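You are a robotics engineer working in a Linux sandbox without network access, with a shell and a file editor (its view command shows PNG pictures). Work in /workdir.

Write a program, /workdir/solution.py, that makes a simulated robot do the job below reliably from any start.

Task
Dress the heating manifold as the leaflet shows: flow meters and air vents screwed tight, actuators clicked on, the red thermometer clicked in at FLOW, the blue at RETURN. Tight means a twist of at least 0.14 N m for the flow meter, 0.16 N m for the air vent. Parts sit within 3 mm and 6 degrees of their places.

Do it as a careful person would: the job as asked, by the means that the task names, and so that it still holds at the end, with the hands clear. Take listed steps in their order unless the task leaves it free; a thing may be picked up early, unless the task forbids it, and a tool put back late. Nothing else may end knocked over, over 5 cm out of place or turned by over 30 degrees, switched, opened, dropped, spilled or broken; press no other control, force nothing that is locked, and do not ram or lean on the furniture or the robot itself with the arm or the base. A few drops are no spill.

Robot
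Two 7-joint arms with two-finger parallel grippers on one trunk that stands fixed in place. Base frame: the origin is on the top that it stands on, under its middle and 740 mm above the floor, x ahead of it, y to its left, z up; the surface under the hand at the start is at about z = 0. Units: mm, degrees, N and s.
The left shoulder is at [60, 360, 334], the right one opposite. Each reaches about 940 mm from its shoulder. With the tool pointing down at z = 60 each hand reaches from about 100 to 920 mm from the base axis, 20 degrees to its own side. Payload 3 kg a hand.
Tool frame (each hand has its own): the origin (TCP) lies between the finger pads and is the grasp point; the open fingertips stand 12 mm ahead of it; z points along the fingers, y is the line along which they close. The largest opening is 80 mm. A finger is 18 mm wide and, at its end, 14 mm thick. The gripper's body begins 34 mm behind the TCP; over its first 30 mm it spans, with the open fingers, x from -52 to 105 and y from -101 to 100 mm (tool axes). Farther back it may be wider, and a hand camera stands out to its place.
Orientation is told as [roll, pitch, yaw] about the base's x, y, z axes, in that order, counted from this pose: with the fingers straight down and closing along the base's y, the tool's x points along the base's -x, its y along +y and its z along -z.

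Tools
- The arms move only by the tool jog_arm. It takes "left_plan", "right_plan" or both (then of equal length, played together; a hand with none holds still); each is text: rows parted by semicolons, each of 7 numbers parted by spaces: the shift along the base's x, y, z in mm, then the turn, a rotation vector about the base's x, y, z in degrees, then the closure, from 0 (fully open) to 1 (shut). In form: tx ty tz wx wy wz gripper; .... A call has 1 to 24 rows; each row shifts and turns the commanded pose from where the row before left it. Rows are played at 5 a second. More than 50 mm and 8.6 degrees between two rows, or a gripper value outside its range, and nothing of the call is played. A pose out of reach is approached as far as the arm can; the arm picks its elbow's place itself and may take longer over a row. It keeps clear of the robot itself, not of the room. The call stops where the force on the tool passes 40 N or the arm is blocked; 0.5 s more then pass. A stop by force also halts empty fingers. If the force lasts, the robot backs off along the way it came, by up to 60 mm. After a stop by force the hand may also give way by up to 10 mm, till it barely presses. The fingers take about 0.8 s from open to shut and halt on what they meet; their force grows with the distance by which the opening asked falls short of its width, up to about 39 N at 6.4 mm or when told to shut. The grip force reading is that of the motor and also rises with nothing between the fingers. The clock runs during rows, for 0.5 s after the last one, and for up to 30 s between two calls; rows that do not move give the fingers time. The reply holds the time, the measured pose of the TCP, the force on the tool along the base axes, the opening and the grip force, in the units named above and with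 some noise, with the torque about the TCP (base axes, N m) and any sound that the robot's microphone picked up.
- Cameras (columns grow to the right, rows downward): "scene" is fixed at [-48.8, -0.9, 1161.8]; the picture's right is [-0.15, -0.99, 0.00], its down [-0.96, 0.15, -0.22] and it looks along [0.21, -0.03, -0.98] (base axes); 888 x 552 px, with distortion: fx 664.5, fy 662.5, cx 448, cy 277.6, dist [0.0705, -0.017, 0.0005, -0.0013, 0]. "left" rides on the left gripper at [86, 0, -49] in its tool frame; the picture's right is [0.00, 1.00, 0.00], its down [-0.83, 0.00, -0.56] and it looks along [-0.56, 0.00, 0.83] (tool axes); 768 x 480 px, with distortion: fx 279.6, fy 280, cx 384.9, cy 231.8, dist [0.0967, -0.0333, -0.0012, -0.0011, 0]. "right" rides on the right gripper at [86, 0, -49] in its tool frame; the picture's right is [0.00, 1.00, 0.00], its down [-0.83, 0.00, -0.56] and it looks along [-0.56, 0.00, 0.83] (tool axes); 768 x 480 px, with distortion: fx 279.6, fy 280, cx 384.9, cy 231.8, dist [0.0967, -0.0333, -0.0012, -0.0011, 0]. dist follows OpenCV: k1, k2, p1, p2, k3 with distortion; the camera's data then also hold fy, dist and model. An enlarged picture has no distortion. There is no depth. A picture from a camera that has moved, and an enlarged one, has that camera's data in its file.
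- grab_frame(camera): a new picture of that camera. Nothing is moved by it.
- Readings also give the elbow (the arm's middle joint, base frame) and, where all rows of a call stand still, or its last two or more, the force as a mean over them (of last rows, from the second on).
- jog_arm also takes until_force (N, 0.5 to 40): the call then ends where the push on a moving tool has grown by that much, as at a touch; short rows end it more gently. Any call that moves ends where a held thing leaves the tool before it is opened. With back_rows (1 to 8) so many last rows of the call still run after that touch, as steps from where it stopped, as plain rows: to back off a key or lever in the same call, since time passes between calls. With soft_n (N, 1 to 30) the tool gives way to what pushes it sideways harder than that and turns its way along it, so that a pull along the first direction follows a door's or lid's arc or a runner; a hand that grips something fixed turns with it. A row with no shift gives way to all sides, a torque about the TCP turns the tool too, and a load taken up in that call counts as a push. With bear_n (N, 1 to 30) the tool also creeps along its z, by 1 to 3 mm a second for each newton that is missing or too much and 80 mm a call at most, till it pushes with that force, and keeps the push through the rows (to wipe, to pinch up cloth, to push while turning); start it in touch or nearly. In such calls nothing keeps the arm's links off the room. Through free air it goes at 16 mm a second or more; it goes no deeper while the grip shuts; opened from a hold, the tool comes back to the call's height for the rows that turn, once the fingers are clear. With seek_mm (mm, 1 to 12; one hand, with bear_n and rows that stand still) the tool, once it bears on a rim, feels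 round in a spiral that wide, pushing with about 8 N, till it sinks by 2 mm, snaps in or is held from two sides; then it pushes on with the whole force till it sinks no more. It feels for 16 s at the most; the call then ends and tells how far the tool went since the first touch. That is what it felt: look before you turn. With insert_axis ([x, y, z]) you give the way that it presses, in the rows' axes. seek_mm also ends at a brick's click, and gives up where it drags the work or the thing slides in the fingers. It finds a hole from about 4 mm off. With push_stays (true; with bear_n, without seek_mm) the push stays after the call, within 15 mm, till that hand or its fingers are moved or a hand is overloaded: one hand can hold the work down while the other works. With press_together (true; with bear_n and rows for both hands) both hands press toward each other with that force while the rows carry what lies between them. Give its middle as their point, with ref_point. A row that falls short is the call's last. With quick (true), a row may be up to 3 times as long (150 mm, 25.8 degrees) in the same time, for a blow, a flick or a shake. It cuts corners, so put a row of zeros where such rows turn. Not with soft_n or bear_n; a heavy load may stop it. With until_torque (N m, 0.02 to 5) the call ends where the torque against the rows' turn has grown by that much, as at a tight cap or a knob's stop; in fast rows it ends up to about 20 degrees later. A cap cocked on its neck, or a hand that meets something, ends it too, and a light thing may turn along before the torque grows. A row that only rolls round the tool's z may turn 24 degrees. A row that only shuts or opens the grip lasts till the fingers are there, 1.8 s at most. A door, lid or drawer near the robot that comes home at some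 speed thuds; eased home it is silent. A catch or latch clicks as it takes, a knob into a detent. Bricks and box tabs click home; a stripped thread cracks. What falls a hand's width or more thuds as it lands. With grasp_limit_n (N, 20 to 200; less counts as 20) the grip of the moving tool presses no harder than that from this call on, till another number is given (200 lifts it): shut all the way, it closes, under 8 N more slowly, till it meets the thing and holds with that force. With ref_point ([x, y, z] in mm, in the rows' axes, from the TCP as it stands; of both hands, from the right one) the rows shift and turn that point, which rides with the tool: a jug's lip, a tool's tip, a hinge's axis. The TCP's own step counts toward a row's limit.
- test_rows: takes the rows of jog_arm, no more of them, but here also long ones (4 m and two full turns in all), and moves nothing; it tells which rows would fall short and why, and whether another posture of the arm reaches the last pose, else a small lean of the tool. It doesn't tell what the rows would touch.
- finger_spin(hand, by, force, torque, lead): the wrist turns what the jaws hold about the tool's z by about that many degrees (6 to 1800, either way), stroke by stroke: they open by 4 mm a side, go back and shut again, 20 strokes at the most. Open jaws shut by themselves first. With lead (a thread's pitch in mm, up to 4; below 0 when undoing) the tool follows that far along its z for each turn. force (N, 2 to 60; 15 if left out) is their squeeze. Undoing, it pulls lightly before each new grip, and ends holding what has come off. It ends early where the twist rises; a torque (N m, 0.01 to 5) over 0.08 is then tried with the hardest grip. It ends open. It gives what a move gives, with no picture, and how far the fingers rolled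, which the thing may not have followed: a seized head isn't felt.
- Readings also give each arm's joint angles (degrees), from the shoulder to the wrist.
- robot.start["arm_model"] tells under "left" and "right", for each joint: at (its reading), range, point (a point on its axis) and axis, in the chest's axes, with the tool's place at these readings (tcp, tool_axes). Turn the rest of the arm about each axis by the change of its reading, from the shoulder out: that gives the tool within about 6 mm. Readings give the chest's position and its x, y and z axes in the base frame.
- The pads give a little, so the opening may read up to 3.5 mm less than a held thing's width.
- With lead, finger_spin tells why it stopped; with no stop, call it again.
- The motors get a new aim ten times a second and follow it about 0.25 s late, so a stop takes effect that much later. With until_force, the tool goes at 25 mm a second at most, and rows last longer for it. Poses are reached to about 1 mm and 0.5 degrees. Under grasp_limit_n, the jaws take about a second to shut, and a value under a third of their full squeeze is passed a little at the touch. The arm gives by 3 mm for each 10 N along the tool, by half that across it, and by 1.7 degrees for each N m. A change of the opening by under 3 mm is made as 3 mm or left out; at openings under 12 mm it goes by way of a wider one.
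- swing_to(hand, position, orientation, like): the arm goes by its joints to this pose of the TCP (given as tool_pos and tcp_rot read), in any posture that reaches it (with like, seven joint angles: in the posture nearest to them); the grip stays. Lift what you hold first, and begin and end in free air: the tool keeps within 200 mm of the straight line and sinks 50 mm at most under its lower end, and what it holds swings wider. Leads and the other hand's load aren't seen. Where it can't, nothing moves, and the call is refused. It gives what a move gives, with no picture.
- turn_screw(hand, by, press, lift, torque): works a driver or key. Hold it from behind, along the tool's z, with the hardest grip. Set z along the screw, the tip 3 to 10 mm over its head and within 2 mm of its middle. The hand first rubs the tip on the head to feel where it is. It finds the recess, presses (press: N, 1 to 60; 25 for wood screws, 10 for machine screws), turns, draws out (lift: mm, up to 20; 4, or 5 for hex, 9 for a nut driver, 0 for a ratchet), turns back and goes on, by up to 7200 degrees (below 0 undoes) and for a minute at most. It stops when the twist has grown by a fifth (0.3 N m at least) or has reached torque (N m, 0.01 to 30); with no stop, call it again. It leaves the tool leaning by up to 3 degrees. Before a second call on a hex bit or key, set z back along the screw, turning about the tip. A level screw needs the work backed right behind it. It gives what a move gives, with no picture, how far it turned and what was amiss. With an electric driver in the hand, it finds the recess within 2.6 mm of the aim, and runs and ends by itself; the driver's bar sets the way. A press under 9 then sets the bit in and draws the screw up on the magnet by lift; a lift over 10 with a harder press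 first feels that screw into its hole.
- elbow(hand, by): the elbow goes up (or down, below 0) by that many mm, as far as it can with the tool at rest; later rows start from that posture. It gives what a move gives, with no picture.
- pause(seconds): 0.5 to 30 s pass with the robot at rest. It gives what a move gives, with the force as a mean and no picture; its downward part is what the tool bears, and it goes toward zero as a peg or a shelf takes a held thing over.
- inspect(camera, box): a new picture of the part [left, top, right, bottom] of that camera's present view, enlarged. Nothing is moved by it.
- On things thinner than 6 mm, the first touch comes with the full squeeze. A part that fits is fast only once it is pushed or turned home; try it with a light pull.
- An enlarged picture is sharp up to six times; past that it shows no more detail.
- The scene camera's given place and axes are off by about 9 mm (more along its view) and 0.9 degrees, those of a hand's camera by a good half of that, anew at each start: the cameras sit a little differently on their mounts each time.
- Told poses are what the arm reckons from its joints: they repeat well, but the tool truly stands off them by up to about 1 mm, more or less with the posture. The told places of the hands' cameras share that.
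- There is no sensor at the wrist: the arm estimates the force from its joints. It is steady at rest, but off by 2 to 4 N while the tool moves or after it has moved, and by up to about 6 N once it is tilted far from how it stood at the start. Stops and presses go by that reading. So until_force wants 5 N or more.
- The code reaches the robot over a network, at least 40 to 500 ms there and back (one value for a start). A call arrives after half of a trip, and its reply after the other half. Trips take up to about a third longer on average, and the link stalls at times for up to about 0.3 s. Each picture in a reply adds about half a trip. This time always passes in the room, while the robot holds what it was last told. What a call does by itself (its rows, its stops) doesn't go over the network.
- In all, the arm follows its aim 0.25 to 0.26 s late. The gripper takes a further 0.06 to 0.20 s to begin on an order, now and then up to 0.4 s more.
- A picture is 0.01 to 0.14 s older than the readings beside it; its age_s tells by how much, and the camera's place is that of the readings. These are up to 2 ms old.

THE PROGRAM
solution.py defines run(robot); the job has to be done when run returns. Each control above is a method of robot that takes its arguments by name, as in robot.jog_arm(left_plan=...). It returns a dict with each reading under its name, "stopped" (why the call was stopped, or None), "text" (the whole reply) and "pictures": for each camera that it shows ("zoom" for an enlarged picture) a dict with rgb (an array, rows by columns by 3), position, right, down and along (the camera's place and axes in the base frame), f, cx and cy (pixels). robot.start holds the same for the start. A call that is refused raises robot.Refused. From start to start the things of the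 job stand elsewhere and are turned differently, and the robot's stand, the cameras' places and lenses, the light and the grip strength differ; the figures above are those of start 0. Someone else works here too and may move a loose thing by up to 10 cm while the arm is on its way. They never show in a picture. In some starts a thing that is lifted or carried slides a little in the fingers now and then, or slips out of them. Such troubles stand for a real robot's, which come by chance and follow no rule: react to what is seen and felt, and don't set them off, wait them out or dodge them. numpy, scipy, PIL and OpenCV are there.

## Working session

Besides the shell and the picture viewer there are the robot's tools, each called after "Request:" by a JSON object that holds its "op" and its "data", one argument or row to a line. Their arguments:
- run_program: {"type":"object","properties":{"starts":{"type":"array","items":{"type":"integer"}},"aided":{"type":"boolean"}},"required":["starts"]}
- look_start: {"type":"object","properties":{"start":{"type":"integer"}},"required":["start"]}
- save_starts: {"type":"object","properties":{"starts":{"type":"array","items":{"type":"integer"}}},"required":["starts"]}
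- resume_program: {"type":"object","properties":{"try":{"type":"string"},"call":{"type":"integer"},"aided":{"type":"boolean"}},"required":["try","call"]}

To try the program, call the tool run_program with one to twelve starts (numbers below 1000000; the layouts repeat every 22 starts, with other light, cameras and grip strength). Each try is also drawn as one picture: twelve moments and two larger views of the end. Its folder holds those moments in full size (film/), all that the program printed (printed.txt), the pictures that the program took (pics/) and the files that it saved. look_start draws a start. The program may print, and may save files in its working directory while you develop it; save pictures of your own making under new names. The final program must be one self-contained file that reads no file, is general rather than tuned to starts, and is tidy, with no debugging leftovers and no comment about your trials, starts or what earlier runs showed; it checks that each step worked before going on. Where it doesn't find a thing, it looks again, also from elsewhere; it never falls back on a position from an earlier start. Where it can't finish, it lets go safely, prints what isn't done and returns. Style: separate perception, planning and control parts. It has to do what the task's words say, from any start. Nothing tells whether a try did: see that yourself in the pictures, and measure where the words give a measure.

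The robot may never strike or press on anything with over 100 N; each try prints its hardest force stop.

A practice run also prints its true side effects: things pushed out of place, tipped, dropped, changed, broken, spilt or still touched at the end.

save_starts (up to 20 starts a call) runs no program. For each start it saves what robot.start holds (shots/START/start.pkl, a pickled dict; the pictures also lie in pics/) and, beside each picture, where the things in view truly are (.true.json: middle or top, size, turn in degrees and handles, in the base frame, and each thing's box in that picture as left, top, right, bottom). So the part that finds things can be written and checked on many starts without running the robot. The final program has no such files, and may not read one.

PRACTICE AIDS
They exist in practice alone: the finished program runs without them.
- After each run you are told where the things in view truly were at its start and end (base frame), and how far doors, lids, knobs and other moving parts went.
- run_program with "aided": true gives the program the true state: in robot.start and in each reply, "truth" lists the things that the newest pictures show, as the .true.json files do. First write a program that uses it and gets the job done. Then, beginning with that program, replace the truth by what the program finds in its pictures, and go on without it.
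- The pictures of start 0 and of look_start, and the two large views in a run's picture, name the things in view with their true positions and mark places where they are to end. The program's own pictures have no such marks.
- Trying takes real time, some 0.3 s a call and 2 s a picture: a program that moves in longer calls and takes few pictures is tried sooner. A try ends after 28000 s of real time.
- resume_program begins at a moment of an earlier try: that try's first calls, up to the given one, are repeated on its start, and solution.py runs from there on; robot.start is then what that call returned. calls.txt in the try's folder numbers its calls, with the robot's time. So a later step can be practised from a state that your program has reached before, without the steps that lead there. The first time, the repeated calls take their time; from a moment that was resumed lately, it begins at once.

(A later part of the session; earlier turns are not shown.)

```bash
cd /workdir && cat src/70_crew.py src/80_job.py src/45_world.py
```

```text
class Crew:
    """The two arms in their world: moving through free air and looking about."""

    SURVEY = {"left": ((235, 330, 18), (-30, 330, 3), (-50, 120, 3), (170, 110, 3)),
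              "right": ((235, -480, 18), (-20, -480, 3), (-50, -230, 3), (200, -240, 12))}

    def __init__(self, robot):
        self.link = Link(robot)
        self.arms = {side: Arm(self.link, side) for side in HANDS}
        self.world = World({side: arm.chain for side, arm in self.arms.items()})
        self.doubted, self.swings = [], itertools.cycle((45, -45, 0))

    def note_postures(self):
        self.world.joints = {side: arm.joints for side, arm in self.arms.items()}

    def body(self, arm):
        hand = hand_points(round(arm.width))
        return np.vstack([hand, load_points(arm.load.part.kind, arm.load.held)]) if arm.load else hand

    def travel(self, arm, goal):
        """Goes to a posture through free air, and by another way if the first one is blocked."""
        shunned = []
        while len(shunned) < 3:
            self.note_postures()
            stops = Router(self.world, arm.side, self.body(arm), shunned).route(arm.joints, goal)
            if stops is None:
                break
            try:
                for q in stops:
                    arm.swing(q)
                return
            except OutOfReach:
                if np.abs(arm.joints - goal).max() < 12:
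                    break
                shunned.append(arm.joints + 15 * unit(q - arm.joints))
        raise OutOfReach(f"the {arm.side} arm finds no free way")

    def park(self, arm):
        goal = self.world.parked(arm.side)
        if np.abs(arm.joints - goal).max() > 8:
            self.travel(arm, goal)

    def screens(self, arm):
        """What may hide things from a hand camera, besides the parts."""
        self.note_postures()
        return self.world.furniture() + self.world.arm_solids(other(arm.side))

    def face(self, arm, target, distance, heading, lean):
        """Brings a hand camera to look at a point; tells whether it got there."""
        self.note_postures()
        options = vantages(self.world, arm.side, target, distance, heading, lean, self.body(arm))
        for q in itertools.islice(options, 3):
            try:
                self.travel(arm, q)
            except Trouble:
                continue
            arm.jog([STILL])
            return True
        return False

    def take_turn(self, arm):
        """Gives the table to one arm."""
        self.park(self.arms[other(arm.side)])

    def _sweep(self, arm, heading=0):
        """Wide pictures of this arm's half of the table."""
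        self.take_turn(arm)
        return [arm.picture(self.screens(arm)) for x, y, lean in self.SURVEY[arm.side]
                if self.face(arm, self.world.manifold.pose([x, y, 0]), 330, heading, lean)]

    def _circle(self, arm, offset=0):
        """Wide and enlarged pictures of the manifold from three sides."""
        wide, close = [], []
        middle, way = self.world.manifold.pose(Manifold.MIDDLE), 1 if arm.side == "right" else -1
        for heading, radius in ((0, 125), (90, 160), (170, 125)):
            if self.face(arm, middle, 250, way * (heading + offset), 24):
                wide.append(arm.picture(self.screens(arm)))
                close.append(arm.close_up(middle, radius, self.screens(arm)))
        return wide, close

    def _spot_manifold(self):
        """Finds the manifold roughly: in the scene camera, with the arms out of the way if need be, else by hand."""
        scene = View(self.link.robot.start["pictures"]["scene"], Camera())
        learn_table(scene.camera, [scene])
        if manifold := find_manifold([scene]):
            return manifold
        for arm in self.arms.values():
            self.park(arm)
        if manifold := find_manifold([View(self.link("grab_frame", camera="scene")["pictures"]["scene"], scene.camera)]):
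            return manifold
        for arm in self.arms.values():
            self.take_turn(arm)
            if self.face(arm, np.array([350.0, 0, 0]), 450, 0, 20):
                view = arm.picture(self.screens(arm))
                learn_table(arm.camera, [view])
                if manifold := find_manifold([view]):
                    return manifold
        raise Trouble("the manifold is nowhere to be seen")

    def survey(self):
        """Finds the manifold, the leaflet and the parts, and calibrates both hand cameras on the manifold."""
        world, wide, close = self.world, {}, {}
        world.manifold = self._spot_manifold()
        for side, arm in self.arms.items():
            sweep, (circle, close[side]) = self._sweep(arm), self._circle(arm)
            wide[side] = sweep + circle
            learn_table(arm.camera, wide[side])
        rough = find_manifold(sum(wide.values(), [])) or world.manifold
        for side, arm in self.arms.items():
            arm.manifold = calibrate(arm.camera, wide[side] + close[side], rough)
        left, right = (arm.manifold.pose for arm in self.arms.values())
        world.manifold = Manifold(flat_pose(*(left.p + right.p)[:2] / 2, heading_of(left.R[:, 0] + right.R[:, 0])))
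        world.leaflet = find_leaflet(sum(wide.values(), []), world.manifold)
        world.surveyed = True
        self._recount([view.behind(world.furniture()) for side in HANDS for view in wide[side] + close[side]])

    def _recount(self, views, middle=None, reach=(360, 650)):
        """Forgets the loose parts that the pictures show to be gone, and notes those that were missing."""
        world = self.world
        middle = [340, world.manifold.pose.p[1]] if middle is None else middle
        world.parts = [part for part in world.parts if part.seated or not is_gone(views, part.kind, part.pose)]
        for _, kind, pose in find_parts(views, world.manifold, world.missing(), middle, reach, world.things()):
            doubts = sum(part.kind is kind and np.linalg.norm(part.middle - kind.middle(pose)) < 8
                         for part in self.doubted)
            if kind in world.missing() and doubts < 2:
                world.parts.append(Part(kind, pose))

    def doubt(self, part):
        """A close look did not show a part where it was thought to be."""
        self.world.parts.remove(part)
        self.doubted.append(Part(part.kind, part.pose))

    def search_near(self, arm, point):
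        """Looks from two sides at the table round a point."""
        point = np.r_[point[:2], 0]
        self.take_turn(arm)
        heading = heading_of(point - arm.chain.shoulder)
        views = [arm.picture(self.screens(arm)) for swing in (-45, 45) if self.face(arm, point, 260, heading + swing, 12)]
        self._recount(views, point, (170, 170))

    def search_everywhere(self):
        """Looks over the whole table, from other sides each time."""
        swing = next(self.swings)
        self._recount([view for arm in self.arms.values()
                       for view in self._sweep(arm, swing) + self._circle(arm, swing)[0]])


# ======================================================================================
# The job
# ======================================================================================


class Job:
    """Fills the seats one after the other."""

    MOVES_PER_SEAT = 20

    def __init__(self, robot):
        self.crew = Crew(robot)
        self.world, self.agenda, self.failed = self.crew.world, None, []

    def _carry_out(self, move):
        """Makes a move; a pose of the tool at which things go wrong again is avoided from then on."""
        handling = Handling(self.crew, move)
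        try:
            handling.run()
        except Trouble as trouble:
            print(f"Trying again: {trouble}.")
            tool = handling.stop.tool
            repeats = sum(np.linalg.norm(tool.p - place) < 15 for place in self.failed)
            if isinstance(trouble, OutOfReach) or repeats > 1:
                self.world.barred[move.side].append((tool, 12 * max(repeats, 1)))
            self.failed.append(tool.p)
            self._recover(handling)
            if handling.kind in self.world.missing():
                self.crew.search_everywhere()
        if move.part.seated:
            move.seat.part = move.part

    @staticmethod
    def _recover(handling):
        for _ in range(2):
            try:
                return handling.recover()
            except Trouble as trouble:
                print(f"Trying again: {trouble}.")
        return handling.recover()

    def _fill(self, seat):
        searches = 0
        for _ in range(self.MOVES_PER_SEAT):
            if move := self.agenda.next_move():
                self._carry_out(move)
                if seat.part:
                    return
            elif searches < 3:
                searches += 1
                self.crew.search_everywhere()
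            else:
                raise Trouble(f"there is no {seat.kind.name} that the arms can get at")
        raise Trouble(f"the {seat.name} could not be fitted")

    def work(self):
        self.crew.survey()
        self.agenda = Agenda(self.world)
        while self.agenda.todo:
            self._fill(self.agenda.todo[0])

    def let_go(self):
        for arm in self.crew.arms.values():
            if arm.load:
                arm.set_down()

    def withdraw(self):
        for arm in self.crew.arms.values():
            self.crew.park(arm)

    def report(self):
        left = [seat.name for seat in self.agenda.todo] if self.agenda else ["everything"]
        print(f"Not done: {', '.join(left)}." if left else "The manifold is dressed.")


def run(robot):
    job = Job(robot)
    for step in (job.work, job.let_go, job.withdraw):
        try:
            step()
        except Trouble as trouble:
            print(f"Giving up: {trouble}.")
    job.report()
@dataclass(eq=False)
class Part:
    """A part lies loose, is perched on its seat without being home, or is seated."""

    kind: Kind
    pose: Pose
    seated: bool = False
    perched: bool = False

    @property
    def solids(self):
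        return [solid.moved(self.pose) for solid in self.kind.solids]

    @property
    def middle(self):
        return self.kind.middle(self.pose)


HAND_POINTS = np.vstack([solid.surface(11) for solid in HAND])


@cache
def finger_points(opening):
    return np.vstack([solid.surface(7) for solid in fingers(opening)])


def hand_points(opening):
    return np.vstack([HAND_POINTS, finger_points(opening)])


def load_points(kind, pose):
    return pose(np.vstack([solid.surface(7) for solid in kind.solids]))


class Obstacles:
    """A set of solids, and how far points keep from them."""

    FAR = 60.0

    def __init__(self, solids):
        self.solids = solids
        self.p, self.R = (np.array([getattr(solid.pose, name) for solid in solids]) for name in "pR")
        self.half = np.array([solid.half for solid in solids])

    def gap(self, points, radii=0.0, far=FAR):
        """The least distance between the solids and balls round the points, up to far."""
        low, high = points.min(0), points.max(0)
        middle = np.einsum("ij,ijk->ik", (low + high) / 2 - self.p, self.R)
        outside = np.abs(middle) - self.half - (high - low) / 2 @ np.abs(self.R)
        bounds, least = np.linalg.norm(np.maximum(outside, 0), axis=1) - np.max(radii), far
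        for i in np.argsort(bounds):
            if bounds[i] >= least or least < 0:
                break
            least = min(least, np.min(self.solids[i].distance(points) - radii))
        return least


class World:
    """Everything that is known to be on the table, and where the arms are."""

    def __init__(self, chains):
        self.chains, self.joints = chains, {}
        self.manifold, self.leaflet, self.parts = None, None, []
        self.surveyed = False
        self.barred = {side: [] for side in HANDS}

    def furniture(self):
        if self.manifold is None:
            return list(STAND)
        leaflet = [Leaflet.solid(self.leaflet)] if self.leaflet else []
        return STAND + self.manifold.solids + leaflet

    def unknown(self):
        """Room that has to stay free until it has been looked at."""
        if self.surveyed:
            return []
        low = Solid.box((-200, 900), (-900, 900), (-50, 90))
        if self.manifold is None:
            return [low, Solid.box((590, 900), (-900, 900), (0, 280)), Solid.box((-200, 900), (-900, -520), (0, 2000))]
        return [low, Leaflet.solid((self.manifold.pose * Leaflet.USUAL).shifted(-20 * EX), wider=150)]

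    def parked(self, side):
        """A folded posture high above the arm's own base, with the hand's flat side toward the wall."""
        return np.array([-5.0 if side == "left" else 5.0, -45.0, 0.0, 100.0, 0.0, 55.0, -90.0])

    def arm_solids(self, side, parked=False):
        joints = self.parked(side) if parked else self.joints[side]
        tool, points = self.chains[side].forward(joints)
        links = [Solid.rod(a - 50 * unit(b - a), b + 50 * unit(b - a), radius)
                 for a, b, radius in ((points[0], points[3], 90), (points[3], points[4], 80))]
        pivot = 130 * direction(joints[0] + 90)
        return links + [Solid.rod(points[0] - pivot, points[0] + pivot, 65), Solid.rod(tool.at(12), tool.at(-270), 115)]

    def things(self, but=()):
        """The solids of all that stands on the table."""
        fittings = self.manifold.fittings if self.manifold else []
        return (self.furniture() + [Solid.rod(pose.p, pose.at(shape.height), shape.radius) for shape, pose in fittings]
                + [solid for part in self.parts if part not in but for solid in part.solids])

    def obstacles(self, side):
        """What one arm has to keep clear of."""
        return self.things() + self.unknown() + self.arm_solids(other(side))

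    def loose(self, kind):
        return [part for part in self.parts if part.kind is kind and not part.seated]

    def missing(self):
        """The kinds of which not all parts have been found."""
        return [kind for kind in KINDS if sum(part.kind is kind for part in self.parts) < kind.count]


def other(side):
    return HANDS[1 - HANDS.index(side)]


def arm_gap(chain, q, obstacles):
    """How far the elbow, the forearm and the wrist keep from the table, the robot's trunk and the obstacles."""
    tool, points = chain.forward(q)
    elbow, wrist = points[3], points[4]
    balls = np.vstack([np.linspace(elbow, wrist, 7), tool.at(-210), tool([40, -40, -135]), tool([40, 40, -135])])
    radii = np.array([80, 80, 75, 70, 70, 70, 65, 60, 35, 35])
    return min(obstacles.gap(balls, radii), np.min(balls[:, 2] - radii), np.min(TRUNK.distance(balls[:3]) - radii[:3]))


class Router:
    """Finds ways for one arm through free air, as postures that are joined by straight lines in joint space."""

    GAP = 15.0

    def __init__(self, world, side, body, shunned=()):
        self.chain, self.body, self.shunned = world.chains[side], body, shunned
        self.for_arm, self.for_hand = Obstacles(world.obstacles(side)), Obstacles(world.obstacles(side) + KEEP_OUT)

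    def gap(self, q):
        if any(np.linalg.norm(q - posture) < 14 for posture in self.shunned):
            return -np.inf
        points = self.chain.forward(q)[0](self.body)
        return min(self.for_hand.gap(points), points[:, 2].min(), arm_gap(self.chain, q, self.for_arm))

    def _leg(self, a, b):
        """Postures along a straight leg, closer together where it passes near something; None if it is blocked."""
        count = int(np.abs(b - a).max() / 4) + 2
        line = np.linspace(a, b, count)
        ends = [min(self.GAP, self.gap(q)) - 2 for q in (a, b)]
        stops, last, least = [], a, np.inf
        for i, q in enumerate(line[1:], 1):
            gap = self.gap(q)
            if gap < min(self.GAP, ends[0] + 2 * i, ends[1] + 2 * (count - 1 - i)):
                return None
            least = min(least, gap)
            if i == count - 1 or np.abs(q - last)[:6].max() > (60 if least >= Obstacles.FAR else 25):
                stops.append(q)
                last, least = q, np.inf
        return stops

    def _raised(self, q, height):
        """A posture like q with the tool at a height, and drawn in toward the arm's easy reach."""
        tool, shoulder = self.chain.forward(q)[0], self.chain.shoulder
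        out = (tool.p - shoulder) * [1, 1, 0]
        reach = np.linalg.norm(out)
        pull = unit(out) * (np.clip(reach, 400, 480) - reach) * ramp(height, 200, 320)
        return self.chain.solve(tool.shifted(pull + max(0.0, height - tool.p[2]) * UP), q)

    def _simple_ways(self, start, goal):
        ways = [[]]
        for height in (200, 280, 380):
            first, last = self._raised(start, height), self._raised(goal, height)
            ways += [[first], [last], [first, last]]
        ways += [[*way[:1], self.chain.neutral, *way[1:]] for way in ways[::3]]
        return (way for way in ways if all(q is not None and self.gap(q) >= self.GAP for q in way))

    def _explored_ways(self, start, goal):
        """Grows a tree of free legs from either end until the two meet."""
        random, trees = np.random.default_rng(0), ([[start]], [[goal]])
        for i in range(600):
            own, far = trees[i % 2], trees[1 - i % 2]
            aim = random.choice([start, goal, self.chain.neutral]) + random.normal(0, [35, 25, 20, 25, 50, 35, 50])
            path = min(own, key=lambda path: np.linalg.norm(path[-1] - aim))
            q = np.clip(path[-1] + 40 * unit(aim - path[-1]), self.chain.low, self.chain.high)
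            if self.gap(q) > self.GAP and self._leg(path[-1], q):
                own.append([*path, q])
                meeting = min(far, key=lambda path: np.linalg.norm(path[-1] - q))
                if self._leg(q, meeting[-1]):
                    way = [*path[1:], q, *meeting[:0:-1]]
                    yield way[::-1] if i % 2 else way

    def route(self, start, goal):
        for way in itertools.chain(self._simple_ways(start, goal), self._explored_ways(start, goal)):
            stops = []
            for a, b in itertools.pairwise([start, *way, goal]):
                leg = self._leg(a, b)
                if leg is None:
                    break
                stops += leg
            else:
                return stops
        return None


def camera_over(target, distance, heading, lean):
    """The tool's pose with which its camera looks at a point, leaning from straight down toward a heading."""
    R = turn(heading * UP) @ turn((angle_between(HAND_CAMERA.axis, UP) - lean) * EY) @ TOOL_DOWN
    return Pose(target - R @ HAND_CAMERA.at(distance), R)


def vantages(world, side, target, distance, heading, lean, body):
    """Postures from which a hand camera sees a point, the nearest to the wanted view first."""
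    router, found = Router(world, side, body), []
    for swing, tip, back in grid([0, 30, -30, 60, -60, 90, -90], [0, 12, 25], [1, 1.25]):
        tool = camera_over(target, distance * back, heading + swing, lean + tip)
        found.append((abs(swing) / 60 + tip / 20 + (back - 1) * 3, tool))
    for _, tool in sorted(found, key=lambda entry: entry[0]):
        q = router.chain.solve(tool)
        if q is None or router.chain.awkwardness(q) > 1 or router.gap(q) < 35:
            continue
        if min(solid.first_hit(tool(HAND_CAMERA.p), (target - tool(HAND_CAMERA.p))[None])[0]
               for solid in world.furniture()) > 0.9:
            yield q
```

```bash
cd /workdir && cat src/50_plan.py; cat dev/log.py dev/t_job.py dev/lg.sh dev/L
```

```text
@dataclass(frozen=True)
class Grip:
    """Fingers across a part: its width between them, the height on its axis where they meet it, how far they lean
    from the axis (the camera goes toward the top) and how far ahead of the TCP the axis passes.
    On a lying part they may come down skewed about the vertical, to swing it into line as they shut, or rolled
    about its axis. On the table the part is let go with its axis at the tilt of release."""

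    width: float
    height: float
    tilt: float = 0.0
    ahead: float = 0.0
    release: float = 0.0
    skew: float = 0.0
    roll: float = 0.0

    @cached_property
    def held(self):
        """The part's pose in the tool's frame."""
        R = turn(self.tilt * EY) @ TOOL_DOWN
        return Pose(self.height * UP - self.ahead * R[:, 2], R).inverse()

    @property
    def straddle(self):
        """The opening at which the fingers first touch the part."""
        skew = np.radians(abs(self.skew))
        return self.width / np.cos(skew) + 18 * np.tan(skew)

    @property
    def cost(self):
        """Skewed, slanted and shallow grips are less sure, and one that leaves a part upside down gains little."""
        slant = abs(np.sin(np.radians(2 * self.tilt))) / 4
        return (abs(self.skew) + abs(self.roll)) / 50 + slant + ramp(self.ahead, 6, 12) + 1.5 * (self.release == 180)

    def taking(self, kind, pose, pitch=10):
        """The poses of the tool in which it may take a part."""
        if abs(pose.axis[2]) > 0.95:
            spins = () if self.skew or self.roll else range(0, 360, pitch)
        else:
            side = unit(np.cross(pose.axis, UP))
            pose = Pose(pose.p, np.column_stack([np.cross(side, pose.axis), side, pose.axis]))
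            spins = (self.roll, self.roll + 180)
        tools = [pose * Pose(np.zeros(3), turn(spin * UP)) * self.held.inverse() for spin in spins]
        return [tool.turned(turn(self.skew * UP), tool.p) for tool in tools]

    def leaving(self, kind, taken, spot, heading):
        """The part's pose as it is let go at a spot, and the poses of the tool that have it there."""
        goal = kind.resting(spot, heading, self.release)
        return goal, replace(self, skew=0.0, roll=0.0).taking(kind, goal, 20)


@dataclass(frozen=True)
class Pinch:
    """Fingers that close along a part that lies at a tilt, from one opening down to a width, with the TCP ahead of
    the part's middle and above it. A leaning thermometer rises onto its rim between them."""

    width: float
    straddle: float
    along: float
    above: float
    release: float
    cost = 0.8

    def taking(self, kind, pose):
        if abs(angle_between(pose.axis, UP) - self.release) > 15:
            return []
        heading = heading_of(pose.axis)
        tcp = kind.middle(pose) + self.along * direction(heading) + self.above * UP
        return [Pose(tcp, turn((heading + side + skew) * UP) @ turn(lean * EY) @ TOOL_DOWN)
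                for side, skew, lean in grid([90, -90], [0, 12, -12], [*span(24, 6), 35, 45, 55])]

    def leaving(self, kind, taken, spot, heading):
        goal = kind.resting(spot, heading, self.release)
        return goal, [tool for tool in self.taking(kind, goal) if np.allclose(
            turn(-heading * UP) @ tool.R, turn(-heading_of(taken[0].axis) * UP) @ taken[1].R, atol=0.01)]


class Hook:
    """The tip of the lower one of two wide open fingers, set into a standing ring or collar to draw it over the table."""

    straddle, cost = 78, 0.0

    @cached_property
    def sets(self):
        """Poses of the tool, from the middle of the part's top, in which the tip goes well into the bore."""
        tips, tools = np.vstack([solid.surface(1) for solid in fingers(80)[::4]]), []
        for pitch, roll in grid((-30, -20, 0, 20, 35, 48), (-32, -20, -8, 8, 20, 32)):
            R = turn(pitch * EY) @ turn(roll * EX) @ TOOL_DOWN
            points = np.float32(tips @ R.T)
            for rim in points[:, 2].min() + np.arange(8, 4, -0.5):
                middle, radius = cv2.minEnclosingCircle(points[points[:, 2] < rim, :2])
                if radius < 11.2:
                    tools.append(Pose(-np.r_[middle, rim], R))
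                    break
        return tools

    def taking(self, kind, pose):
        if kind not in (RING, COLLAR) or pose.axis[2] < 0.95:
            return []
        return [Pose(pose.at(kind.height), turn(yaw * UP)) * tool for yaw in range(0, 360, 8) for tool in self.sets]


def ground_room(lean, above, roll=0.0, width=0.0):
    """How far to draw a leaning hand back from a point so that it stays clear of the ground below that point."""
    lean, roll = np.radians(np.abs([lean, roll]))
    lowest = max(12 + 9 * np.tan(lean) + (width / 2 + 18) * np.tan(roll), 52 * np.tan(lean) - 45)
    return max(0.0, lowest - (above - 1.6) / np.cos(lean) / np.cos(roll))


def upright_grips(width, height, ground=0.0):
    """Grips on a standing part. The flattest one reaches in closest to the arms' bases, and is never held low."""
    heights = {tilt: height for tilt in (0, 15, -15, 25, -25, 35, 45)} | {55: max(height, 14.3)}
    return [Grip(width, at, tilt, ground_room(tilt, at - ground)) for tilt, at in heights.items()]


def lying_grips(kind, width, height, tilts, release, lying=None, skews=(0,), rolls=(0,)):
    """Grips on a part that rests at a tilt, its usual one unless another is given."""
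    rests = [kind.tilts[0] if lying is None else lying, release]
    above = [kind.resting(np.zeros(3), 0, rest).at(height)[2] for rest in rests]
    return [Grip(width, height, tilt, max(ground_room(rests[0] - abs(tilt), above[0], roll, width),
                                          ground_room(rests[1] - abs(tilt), above[1])), release, skew, roll)
            for skew, roll, tilt in grid(skews, rolls, tilts) if not (skew and roll)]


def cross_grips(kind, width, height, skews, rolls):
    """Grips with which a lying part is moved as it lies."""
    return lying_grips(kind, width, height, (90, -90, 70, -70, 110, -110, 130, -50, 145, -35), kind.tilts[0],
                       skews=(0, *skews, *-np.array(skews)), rolls=(0, *rolls, *-np.array(rolls)))


# Grips with which a part can be fitted, put on its foot elsewhere, and laid down elsewhere; the best come first.
FITTING = {METER: [Grip(16, 44)], VENT: [Grip(32, 37)], COLLAR: [Grip(34, 20)], RING: [Grip(33, 14)],
           ACTUATOR: [Grip(41, 38)], **{kind: upright_grips(40, 28, 18.4) + [Grip(40, 25, 60, 3)] for kind in DIALS}}
STANDING = {METER: upright_grips(16, 44) + lying_grips(METER, 16, 42, (72, 77, 67), 0),
            VENT: upright_grips(32, 35) + lying_grips(VENT, 32, 34, (63, 55, 70), 0, rolls=(0, 15, -15)),
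            ACTUATOR: upright_grips(41, 36) + lying_grips(ACTUATOR, 41, 35, (63, 55, 70), 0, rolls=(0, 15, -15)),
            COLLAR: upright_grips(34, 12) + lying_grips(COLLAR, 34, 8, (75, 65), 32, rolls=(0, 15, -15)),
            RING: upright_grips(33, 9.5) + lying_grips(RING, 33, 5.5, (75, 65), 32, rolls=(0, 15, -15)),
            RED_DIAL: [], BLUE_DIAL: []}
SHIFTING = {METER: [*cross_grips(METER, 16, 36, (20, 40, 55), ()), *cross_grips(METER, 16, 46, (20, 40), ()),
                    *cross_grips(METER, 24, 11, (20, 40), (12,)), Pinch(54, 58, 0, 4, 96.7), Pinch(54, 58, 0, 9, 96.7)],
            VENT: [*cross_grips(VENT, 32, 28, (20, 40), (12, 24)), Pinch(54, 56, 0, 2, 90), Pinch(54, 56, 0, 9, 90)],
            ACTUATOR: [*cross_grips(ACTUATOR, 41, 26, (20, 35), (12, 24)), Pinch(34, 56, 0, -6, 90),
                       *lying_grips(ACTUATOR, 41, 16, (143, 150), 95, lying=180),
                       *lying_grips(ACTUATOR, 41, 16, (180, 160, 200), 180, lying=180)],
            COLLAR: [*cross_grips(COLLAR, 34, 8, (), (15,)), Pinch(16, 22, 0, 5, 90), Pinch(16, 22, 0, 18, 90)],
            RING: [*cross_grips(RING, 33, 5.5, (), (15,)), Pinch(11, 18, 0, 5, 90), Pinch(11, 18, 0, 18, 90)],
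            **{kind: [*lying_grips(kind, 40, 25, (48, -48, 30, -30, 70, -70), 48.4),
                      *(Pinch(14, 70, 22, above, 48.4) for above in (24.5, 27)),
                      *lying_grips(kind, 40, 25, (155,), 100, lying=180), Pinch(14, 24, 9, 18, 90)] for kind in DIALS}}


@dataclass(eq=False)
class Seat:
    """Where a part ends, and the shape and pose of what it goes over or into there."""

    name: str
    kind: Kind
    pose: Pose
    guide: Lathe
    base: Pose
    part: Part = None

    @property
    def mouth(self):
        """How far above its place the part meets the guide."""
        return self.base.at(self.guide.height)[2] - self.pose.p[2]

    @property
    def drop(self):
        """How far above its place the part is let go: a flow meter is longer than the fingers."""
        return 5.0 if self.kind is COLLAR else 0.0


def leaflet_steps(manifold):
    """All seats, in the leaflet's order."""
    bars = {"FLOW": manifold.FLOW, "RETURN": manifold.RETURN}

    def row(kind, guide, bar):
        bases = [manifold.on_bar(bars[bar], y) for y in manifold.CIRCUITS]
        return [Seat(f"{kind.name} {i}", kind, base, guide, base) for i, base in enumerate(bases, 1)]

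    def end(kind, guide, bar, y, height):
        return Seat(f"{kind.name} at {bar}", kind, manifold.on_bar(bars[bar], y, height), guide,
                    manifold.on_bar(bars[bar], y))

    return [*row(METER, manifold.METER_STUD, "FLOW"),
            *(end(VENT, manifold.VENT_STUD, bar, manifold.VENT_END, 0.0) for bar in bars),
            *row(COLLAR, METER, "FLOW"),
            *(end(kind, manifold.WELL, bar, manifold.WELL_END, 1.6) for kind, bar in zip((RED_DIAL, BLUE_DIAL), bars)),
            *row(RING, manifold.VALVE, "RETURN"), *row(ACTUATOR, RING, "RETURN")]


@dataclass
class Stop:
    """A pose of the tool that is reached straight down from a posture above it, with the jaws at an opening."""

    tool: Pose
    rise: float
    joints: np.ndarray
    opening: float
    cost: float

    @property
    def hover(self):
        return self.tool.shifted(self.rise * UP)


@dataclass
class Move:
    """One part is taken up and brought to a goal, where it is let go: its seat, or a better place on the table."""

    side: str
    part: Part
    grip: Grip | Pinch | Hook
    pick: Stop
    goal: Pose
    put: Stop
    seat: Seat = None

    @property
    def held(self):
        return self.put.tool.inverse() * self.goal

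    @property
    def strain(self):
        """How hard the part is to take."""
        return self.pick.cost + self.grip.cost

    @property
    def cost(self):
        return self.strain + self.put.cost


class Reach:
    """The stops that one arm has among some solids, with the other arm parked."""

    RISE = 65.0

    def __init__(self, world, side, solids):
        self.side, self.chain, self.barred = side, world.chains[side], world.barred[side]
        solids = solids + world.arm_solids(other(side), parked=True)
        self.for_arm, self.for_hand = Obstacles(solids), Obstacles(solids + KEEP_OUT)

    def _clearance(self, points, rise):
        """The gap that points keep beside things on their way down; negative if they touch something at its end."""
        if points[:, 2].min() < 1 or self.for_hand.gap(points, far=1) < 1:
            return -1.0
        return self.for_hand.gap(np.vstack([points + up * UP for up in (6, rise / 2, rise)]), far=14)

    def room(self, tool, width, rise=RISE):
        """The gap that the hand keeps on its way down, and the widest play of its jaws; None if it touches."""
        if tool.axis[2] > -0.25 or any(tool.is_near(barred, 15, angle) for barred, angle in self.barred):
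            return None
        body = self._clearance(tool(HAND_POINTS), rise)
        for play in (14, 8, 5, 2):
            if width + play <= 80 and body > play / 3:
                room = min(body, self._clearance(tool(finger_points(round(width + play))), rise))
                if room > play / 3:
                    return room, play
        return None

    def _stop(self, tool, opening, rise, cost):
        low = self.chain.solve(tool)
        high = None if low is None else self.chain.solve(tool.shifted(rise * UP), low)
        if high is None or np.abs(high - low).max() > 35:
            return None
        gap = min(arm_gap(self.chain, q, self.for_arm) for q in (low, high))
        awkward = max(self.chain.awkwardness(q) for q in (low, high))
        if gap < 8 or awkward > 3:
            return None
        return Stop(tool, rise, high, opening, cost + awkward + ramp(gap, 30, 8) / 2 + abs(low[6] + 45) / 600)

    def stop(self, tools, width, rise=RISE):
        """The easiest stop at one of some poses of the tool, round something of a width; None if there is none."""
        best, stride = None, len(tools) // 18 + 1
        for batch in (tools[i::stride] for i in range(stride)):
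            if best and best.cost < 0.4:
                break
            free = [(ramp(room[0], 14, 2) + 4 / room[1] - 0.3, width + room[1], tool)
                    for tool in batch if (room := self.room(tool, width, rise))]
            for cost, opening, tool in sorted(free, key=lambda entry: entry[0]):
                if best and best.cost < cost + 0.15:
                    break
                stop = self._stop(tool, opening, rise, cost)
                if stop and (best is None or stop.cost < best.cost):
                    best = stop
        return best

    def free_spots(self, near):
        """Places on the table with room round them, those near a point and in easy reach first."""
        spots = grid(np.arange(180, 620, 50), np.arange(-550, 551, 50), [0])
        room = np.min([solid.distance(spots + 12 * UP) for solid in self.for_hand.solids]
                      + [np.linalg.norm((spots - tool.p)[:, :2], axis=1) for tool, _ in self.barred], 0)
        reach = np.linalg.norm((spots - self.chain.shoulder)[:, :2], axis=1)
        cost = np.linalg.norm(spots - near, axis=1) / 400 + np.abs(reach - 440) / 150 + 2 * ramp(room, 130, 55)
        order = np.argsort(cost)
        return [tuple(spot) for spot in spots[order][room[order] > 55]]


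class Planner:
    """Chooses the next move toward filling a seat: fit a part, else stand one up, else shift one into the open.
    If the seat's turn has not come yet, the seats before it count as filled by then."""

    def __init__(self, world, seat, before=()):
        self.world, self.seat = world, seat
        coming = [solid for earlier in before for solid in Part(earlier.kind, earlier.pose).solids]
        gone = [part for kind in {earlier.kind for earlier in before} - {seat.kind} for part in world.loose(kind)]
        self.now = cache(lambda side, part: Reach(world, side, world.things([part])))
        self.then = cache(lambda side, part: Reach(world, side, world.things([part, *gone]) + coming))
        self.has_spot = cache(lambda side, part, grip: any(self._puts(side, part, grip, (part.pose, None))))
        self.seating, self.handy = cache(self.seating), cache(self.handy)

    def seating(self, side, part, grip):
< truncated lines 314-324 >
...ck = self.then(side, part).stop(grip.taking(part.kind, pose), grip.straddle)
                if pick and (put := self.seating(side, part, grip)):
                    moves.append(Move(side, part, grip, pick, self.seat.pose.shifted(self.seat.drop * UP), put, self.seat))
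            if any(move.cost < 1.2 for move in moves):
                break
        return moves

    def picks(self, grips, part, pose, reach):
        """The easiest ways to take a part up with one of some grips, a few for each arm."""
        ways = []
        for side in HANDS:
            found = []
            for grip in sorted(grips, key=lambda grip: grip.cost):
                if sum(strain < grip.cost + 0.2 for strain, *_ in found) >= 3:
                    break
                if pick := reach(side, part).stop(grip.taking(part.kind, pose), grip.straddle):
                    found.append((pick.cost + grip.cost, side, grip, pick))
            ways += sorted(found, key=lambda entry: entry[0])[:3]
        return sorted(ways, key=lambda entry: entry[0])

    def handy(self, part, spot, heading, tilt):
        """Whether a part that rests at a spot is easy to fit from there, or to turn further toward its foot."""
        pose = part.kind.resting(spot, heading, tilt)
        if any(move.pick.cost < 1 and move.put.cost < 1.8 for move in self.fits(part, pose)):
            return True
        onward = [grip for grip in (SHIFTING if tilt == 180 else STANDING)[part.kind] if grip.release < tilt]
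        return any(pick.cost < 1 and self.has_spot(side, part, grip)
                   for _, side, grip, pick in self.picks(onward, part, pose, self.then))

    def _puts(self, side, part, grip, taken):
        """The poses at handy spots in which an arm can let a part go, each with its stop.
        Taken holds the poses of the part and of the tool as it is picked up."""
        reach, tilt = self.now(side, part), part.kind.settled(grip.release)
        headings = range(0, 360, 45) if grip.release % 180 else (0,)
        for spot, heading in itertools.product(reach.free_spots(taken[0].p)[:20 if tilt % 180 else 50], headings):
            goal, tools = grip.leaving(part.kind, taken, spot, heading)
            put = reach.stop(tools, grip.straddle)
            if put and put.cost < 1.6 and self.handy(part, spot, heading if tilt else 0, tilt):
                yield goal, put

    def _relocations(self, grips, part, pose):
        """Ways to bring a part to a handy spot with the easiest of some grips that will do."""
        moves = []
        for _, side, grip, pick in self.picks(grips, part, pose, self.now):
            for goal, put in itertools.islice(self._puts(side, part, grip, (pose, pick.tool)), 5):
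                moves.append(Move(side, part, grip, pick, goal, put))
                if put.cost < 0.7:
                    break
            if moves:
                break
        return moves

    def stands(self, part, pose):
        return self._relocations(STANDING[part.kind], part, pose)

    def shifts(self, part, pose):
        return self._relocations(SHIFTING[part.kind], part, pose)

    def drags(self, part, pose):
        """Ways to draw a part to a place close by where it is easier to take."""
        kind, hook, goals = part.kind, Hook(), []
        sets = {side: [tool for tool in hook.taking(kind, pose) if self.now(side, part).room(tool, hook.straddle)]
                for side in HANDS}
        things, body = Obstacles(self.world.things([part])), load_points(kind, pose.shifted(UP))
        for length, heading in grid((35, 60, 90), range(0, 360, 30)) if any(sets.values()) else ():
            shift = length * direction(heading)
            if things.gap(np.vstack([body + share * shift for share in (0.25, 0.5, 0.75, 1)]), far=1) > 0:
                goals.append((self.strain(part, pose.shifted(shift), 0.6) + length / 200, tuple(shift)))
        moves = []
        for _, shift in sorted(goal for goal in goals if goal[0] < 2)[:8]:
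            for side in HANDS:
                reach, shift = self.now(side, part), np.array(shift)
                pick = reach.stop([tool for tool in sets[side] if all(
                    reach.room(tool.shifted(share * shift), hook.straddle) for share in (1, 0.5))], hook.straddle)
                if pick and (put := reach.stop([pick.tool.shifted(shift)], hook.straddle)):
                    moves.append(Move(side, part, hook, pick, pose.shifted(shift), put))
            if any(move.pick.cost < 3 for move in moves):
                break
        return moves

    def next_move(self, parts, fitting=True):
        """The easiest move of one of the parts in a grip. One that has to be followed by others counts as harder."""
        if not any(self.seating(side, parts[0], grip) for grip in FITTING[self.seat.kind] for side in HANDS):
            return None
        found = []
        for more, ways in ((0, self.fits), (2, self.stands), (4, self.shifts))[not fitting:]:
            if any(extra + move.strain < more + 0.5 for extra, move in found):
                break
            found += [(more, move) for part in parts for move in ways(part, part.pose)]
        return min(found, key=lambda entry: entry[0] + entry[1].cost)[1] if found else None

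    def strain(self, part, pose, enough):
        """How hard a part will be to take from a pose when the seat's turn has come; less than enough is not sought."""
        least, kind = np.inf, part.kind
        for grip, side in itertools.product(FITTING[kind] + STANDING[kind] + SHIFTING[kind], HANDS):
            if least > max(enough, grip.cost):
                pick = self.then(side, part).stop(grip.taking(kind, pose), grip.straddle)
                least = min(least, pick.cost + grip.cost) if pick else least
        return least


class Agenda:
    """Decides which part is moved next."""

    def __init__(self, world):
        self.world, self.seats, self.lasting = world, leaflet_steps(world.manifold), []

    @property
    def todo(self):
        return [seat for seat in self.seats if not seat.part]

    def _planner_for(self, kind):
        """A planner for the time at which the last part of a kind is fitted."""
        todo = self.todo
        last = max(i for i, seat in enumerate(todo) if seat.kind is kind)
        return Planner(self.world, todo[last], todo[:last])

    def _unblocking(self, part):
        """A move for the nearest loose neighbour of a part."""
        neighbours = [other for other in self.world.parts if not other.seated and other is not part]
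        for other in sorted(neighbours, key=lambda other: np.linalg.norm(other.middle - part.middle)):
            if np.linalg.norm(other.middle - part.middle) > 140:
                break
            if move := self._planner_for(other.kind).next_move([other], fitting=False):
                return move
        return None

    def _freeing(self, part):
        """A move toward freeing a part that no grip gets at: if it is not its neighbours' fault, it is dragged."""
        alone = copy.copy(self.world)
        alone.parts = [other for other in self.world.parts if other.seated or other is part]
        if Planner(alone, self.todo[0]).strain(part, part.pose, 2.5) <= 2.5 and (move := self._unblocking(part)):
            return move
        drags = self._planner_for(part.kind).drags(part, part.pose)
        return min(drags, key=lambda move: move.cost) if drags else self._unblocking(part)

    def _rescue(self):
        """A move for a part near the manifold that the parts still to be fitted would shut in."""
        for part in self.world.parts:
            near = min(solid.distance(part.middle[None])[0] for solid in self.world.manifold.bars) < 130
            if near and not part.seated and part.pose not in self.lasting:
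                planner = self._planner_for(part.kind)
                if planner.strain(part, part.pose, 1.6) <= 1.6:
                    self.lasting.append(part.pose)
                elif move := planner.next_move([part], fitting=False) or self._freeing(part):
                    return move
        return None

    def next_move(self):
        """The next move toward filling the first empty seat; None if there is none."""
        seat = self.todo[0]
        planner, parts = Planner(self.world, seat), self.world.loose(seat.kind)
        if perched := [part for part in parts if part.perched]:
            return planner.next_move(perched)
        if move := self._rescue() or (parts and planner.next_move(parts)):
            return move
        return next((move for part in parts if (move := self._freeing(part))), None)



# ---------------- development only ----------------
import pickle,time,os,json
np.set_printoptions(precision=1,suppress=True,linewidth=200)
LOG=open('log.txt','w'); NC=[0]; STATE={}
def log(*a): print(f'[{NC[0]}]',*a,file=LOG,flush=True)
_call=Link.__call__
def spy(self,name,**k):
    NC[0]+=1
    try: r=_call(self,name,**k)
    except Trouble as e:
        NC[0]-=1; log('REFUSED',name,k.get('hand'),k.get('position'),k.get('like'),'from',self.readings.get(str(k.get('hand'))+'_joint angles')); raise
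    if r.get('truth'): STATE['truth']=r['truth']
    opts={a:b for a,b in k.items() if a not in('left_plan','right_plan','position','orientation','like','hand','camera','box','insert_axis')}
    if 'time' in r:
        sd=k.get('hand') or ('left' if 'left_plan' in k else 'right')
        notes=[l for l in r['text'].split('\n') if l.strip() and not l.startswith(('left_','right_','time','chest','truth','stops so far','head pan')) and 'joints allow' not in l]
        if opts or r.get('stopped') or notes or 1: log('*' if opts or notes else ' ',name,sd[0],opts or '','t=%.0f'%r['time'],np.array(r[sd+'_tool_pos']),'F',np.array(r[sd+'_wrist_force']),'w',r[sd+'_grip_width'],'q7',r[sd+'_joint angles'][6],'T',r[sd+'_torque'][2],' | '.join(notes)[:400])
    return r
Link.__call__=spy
def wrap(name,fmt):
    f=globals()[name]
    def g(*a,**k):
        r=f(*a,**k); log(' ',name,fmt(a,r)); STATE.setdefault('seen',[]).append((NC[0],name,a,r)); dump_seen(name,a,r); return r
    globals()[name]=g
def dump_seen(name,a,r):
    v=a[0][0] if isinstance(a[0],list) else a[0]; shape=a[1]; P=r[0] if isinstance(r,tuple) else a[2].shifted(r)
    im=(255*(v.rgb/255.)**.8).astype('u1').copy(); px,seen=v.look(shape.edges(P,v.pose.p,1.5)[0])
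    for u in px[seen]: cv2.circle(im,(int(u[0]*16),int(u[1]*16)),22,(0,255,0),-1,cv2.LINE_AA,4)
    cv2.imwrite(f'o{NC[0]:04d}_{name[7:]}.jpg',im[::-1,::-1,::-1]); STATE['seen'].clear()
wrap('locate_resting',lambda a,r:f'{a[1].name} d={a[1].middle(r[0])-a[1].middle(a[2])} ang={angle_between(r[0].axis,a[2].axis):.1f} s={r[1]:.2f}')
wrap('locate_held',lambda a,r:f'd={(a[1].middle(r[0])-a[1].middle(a[2]))@a[3].R} ang={turn_vector(turn_onto(a[2].axis,r[0].axis))@a[3].R} s={r[1]:.2f}')
wrap('locate_guide',lambda a,r:f'd={r}')
wrap('locate_fitted',lambda a,r:f'{a[1].name} d={r[0].p-a[2].p} ang={angle_between(r[0].axis,UP):.1f} s={r[1]:.2f}')
KN={k.name:k for k in KINDS}
def save_state(c,seats=()):
    w=c.world; P=lambda p:(p.p,p.R)
    pickle.dump(dict(manifold=P(w.manifold.pose),leaflet=P(w.leaflet),parts=[(p.kind.name,*P(p.pose)) for p in w.parts],seated=[p.seated for p in w.parts],perched=[p.perched for p in w.parts],
      seats=[w.parts.index(s.part) if s.part in w.parts else None for s in seats],
      cams={h:(a.camera.error.p,a.camera.error.R,a.camera.table,*P(a.manifold.pose)) for h,a in c.arms.items()}),open('world.pkl' if not os.path.exists('world.pkl') else f'state{NC[0]:04d}.pkl','wb'))
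def resumed(robot):
    """a crew in the state named in dev/resume.json"""
    if 'arm_model' in robot.start and robot.start['time']==0: return None,None
    R=json.load(open('/workdir/dev/resume.json')); s0=pickle.load(open(f"/workdir/shots/{R['start']%22}/start.pkl",'rb')); D=pickle.load(open('/workdir/runs/'+R['state'],'rb'))
    for k in ('arm_model','chest position','chest axes'): robot.start.setdefault(k,s0[k])
    robot.start['pictures']=s0['pictures'] if 'left' not in robot.start.get('pictures',{}) else robot.start['pictures']; NC[0]=R['call']
    c=Crew(robot); w=c.world; w.manifold=Manifold(Pose(*D['manifold'])); w.leaflet=Pose(*D['leaflet']); w.surveyed=True
    w.parts=[Part(KN[n],Pose(p,Q),s) for (n,p,Q),s in zip(D['parts'],D.get('seated',[False]*30))]
    for h,a in c.arms.items():
        e=D['cams'][h]; a.camera.error=Pose(*e[:2]); a.camera.table=e[2]; a.manifold=Manifold(Pose(*e[3:]))
    for p,x in zip(w.parts,D.get('perched',[])): p.perched=x
    seats=leaflet_steps(w.manifold)
    for s,i in zip(seats,D.get('seats',[])): s.part=None if i is None else w.parts[i]
    return c,seats
def truth_near(name,p):
    L=[t for t in STATE.get('truth',[]) if name in t['name']]
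    return min(L,key=lambda t:np.linalg.norm(np.array(t['centre'][:2])-p[:2])) if L else None
import traceback
_carry=Job._carry_out
def carry(self,mv):
    save_state(self.crew,self.agenda.seats); g=mv.grip
    log('MOVE',mv.seat.name if mv.seat else mv.part.kind.name+(' ^' if mv.goal.axis[2]>.8 else ' ~'),mv.side,f'h{g.height:g} t{g.tilt:g} s{g.skew:g} r{g.roll:g}' if isinstance(g,Grip) else 'hook' if isinstance(g,Hook) else f'pinch{g.above}',mv.part.middle,f'tilt {angle_between(mv.part.pose.axis,UP):.0f}','->',mv.part.kind.middle(mv.goal),f'cost {mv.pick.cost:.1f} {mv.put.cost:.1f} cpu {time.process_time():.0f}')
    _carry(self,mv)
Job._carry_out=carry
_T=Trouble.__init__
def _ti(self,*a): _T(self,*a); log('TROUBLE',*a)
Trouble.__init__=_ti
_rc=Crew._recount
def rc(self,*a,**k):
    old=list(self.world.parts); _rc(self,*a,**k)
    d=lambda p:(p.kind.name,p.middle.round().tolist(),round(angle_between(p.pose.axis,UP)))
    log('RECOUNT gone',[d(p) for p in old if p not in self.world.parts],'new',[d(p) for p in self.world.parts if p not in old] if old else len(self.world.parts),'missing',[k.name for k in self.world.missing()],f'cpu {time.process_time():.0f}')
Crew._recount=rc
if os.path.exists('/workdir/dev/hook.py'): exec(open('/workdir/dev/hook.py').read())
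def run(robot):
    c,seats=resumed(robot); job=Job(robot)
    try:
        if c is None: job.work()
        else:
            job.crew,job.world=c,c.world; job.agenda=Agenda(c.world); job.agenda.seats=seats
            while job.agenda.todo: job._fill(job.agenda.todo[0])
    except Trouble as t: print('Giving up',t); log(traceback.format_exc())
    try: job.let_go(); job.withdraw()
    except Trouble as t: print('withdraw',t)
    job.report(); print('calls',NC[0],'t',job.crew.link.readings['time'],'cpu',round(time.process_time()))
#!/bin/bash
# lg.sh RUN [pattern] : the gist of a run's log
grep -E "${2:-MOVE|TROUBLE|TIGHT|RECOUNT|REFUSED|stopped|heard}" /workdir/runs/$1*/log.txt | sed -E 's/; the commanded pose.*//; s/np.float64//g' | cut -c1-${3:-200}
#!/bin/bash
awk -v a=$2 -v b=$3 '{n=substr($1,2)+0} n>=a&&n<=b' /workdir/runs/$1*/log.txt | sed -E 's/; the commanded pose.*//; s/np.float64//g' | grep -v REFUSED| cut -c1-${4:-190}
```

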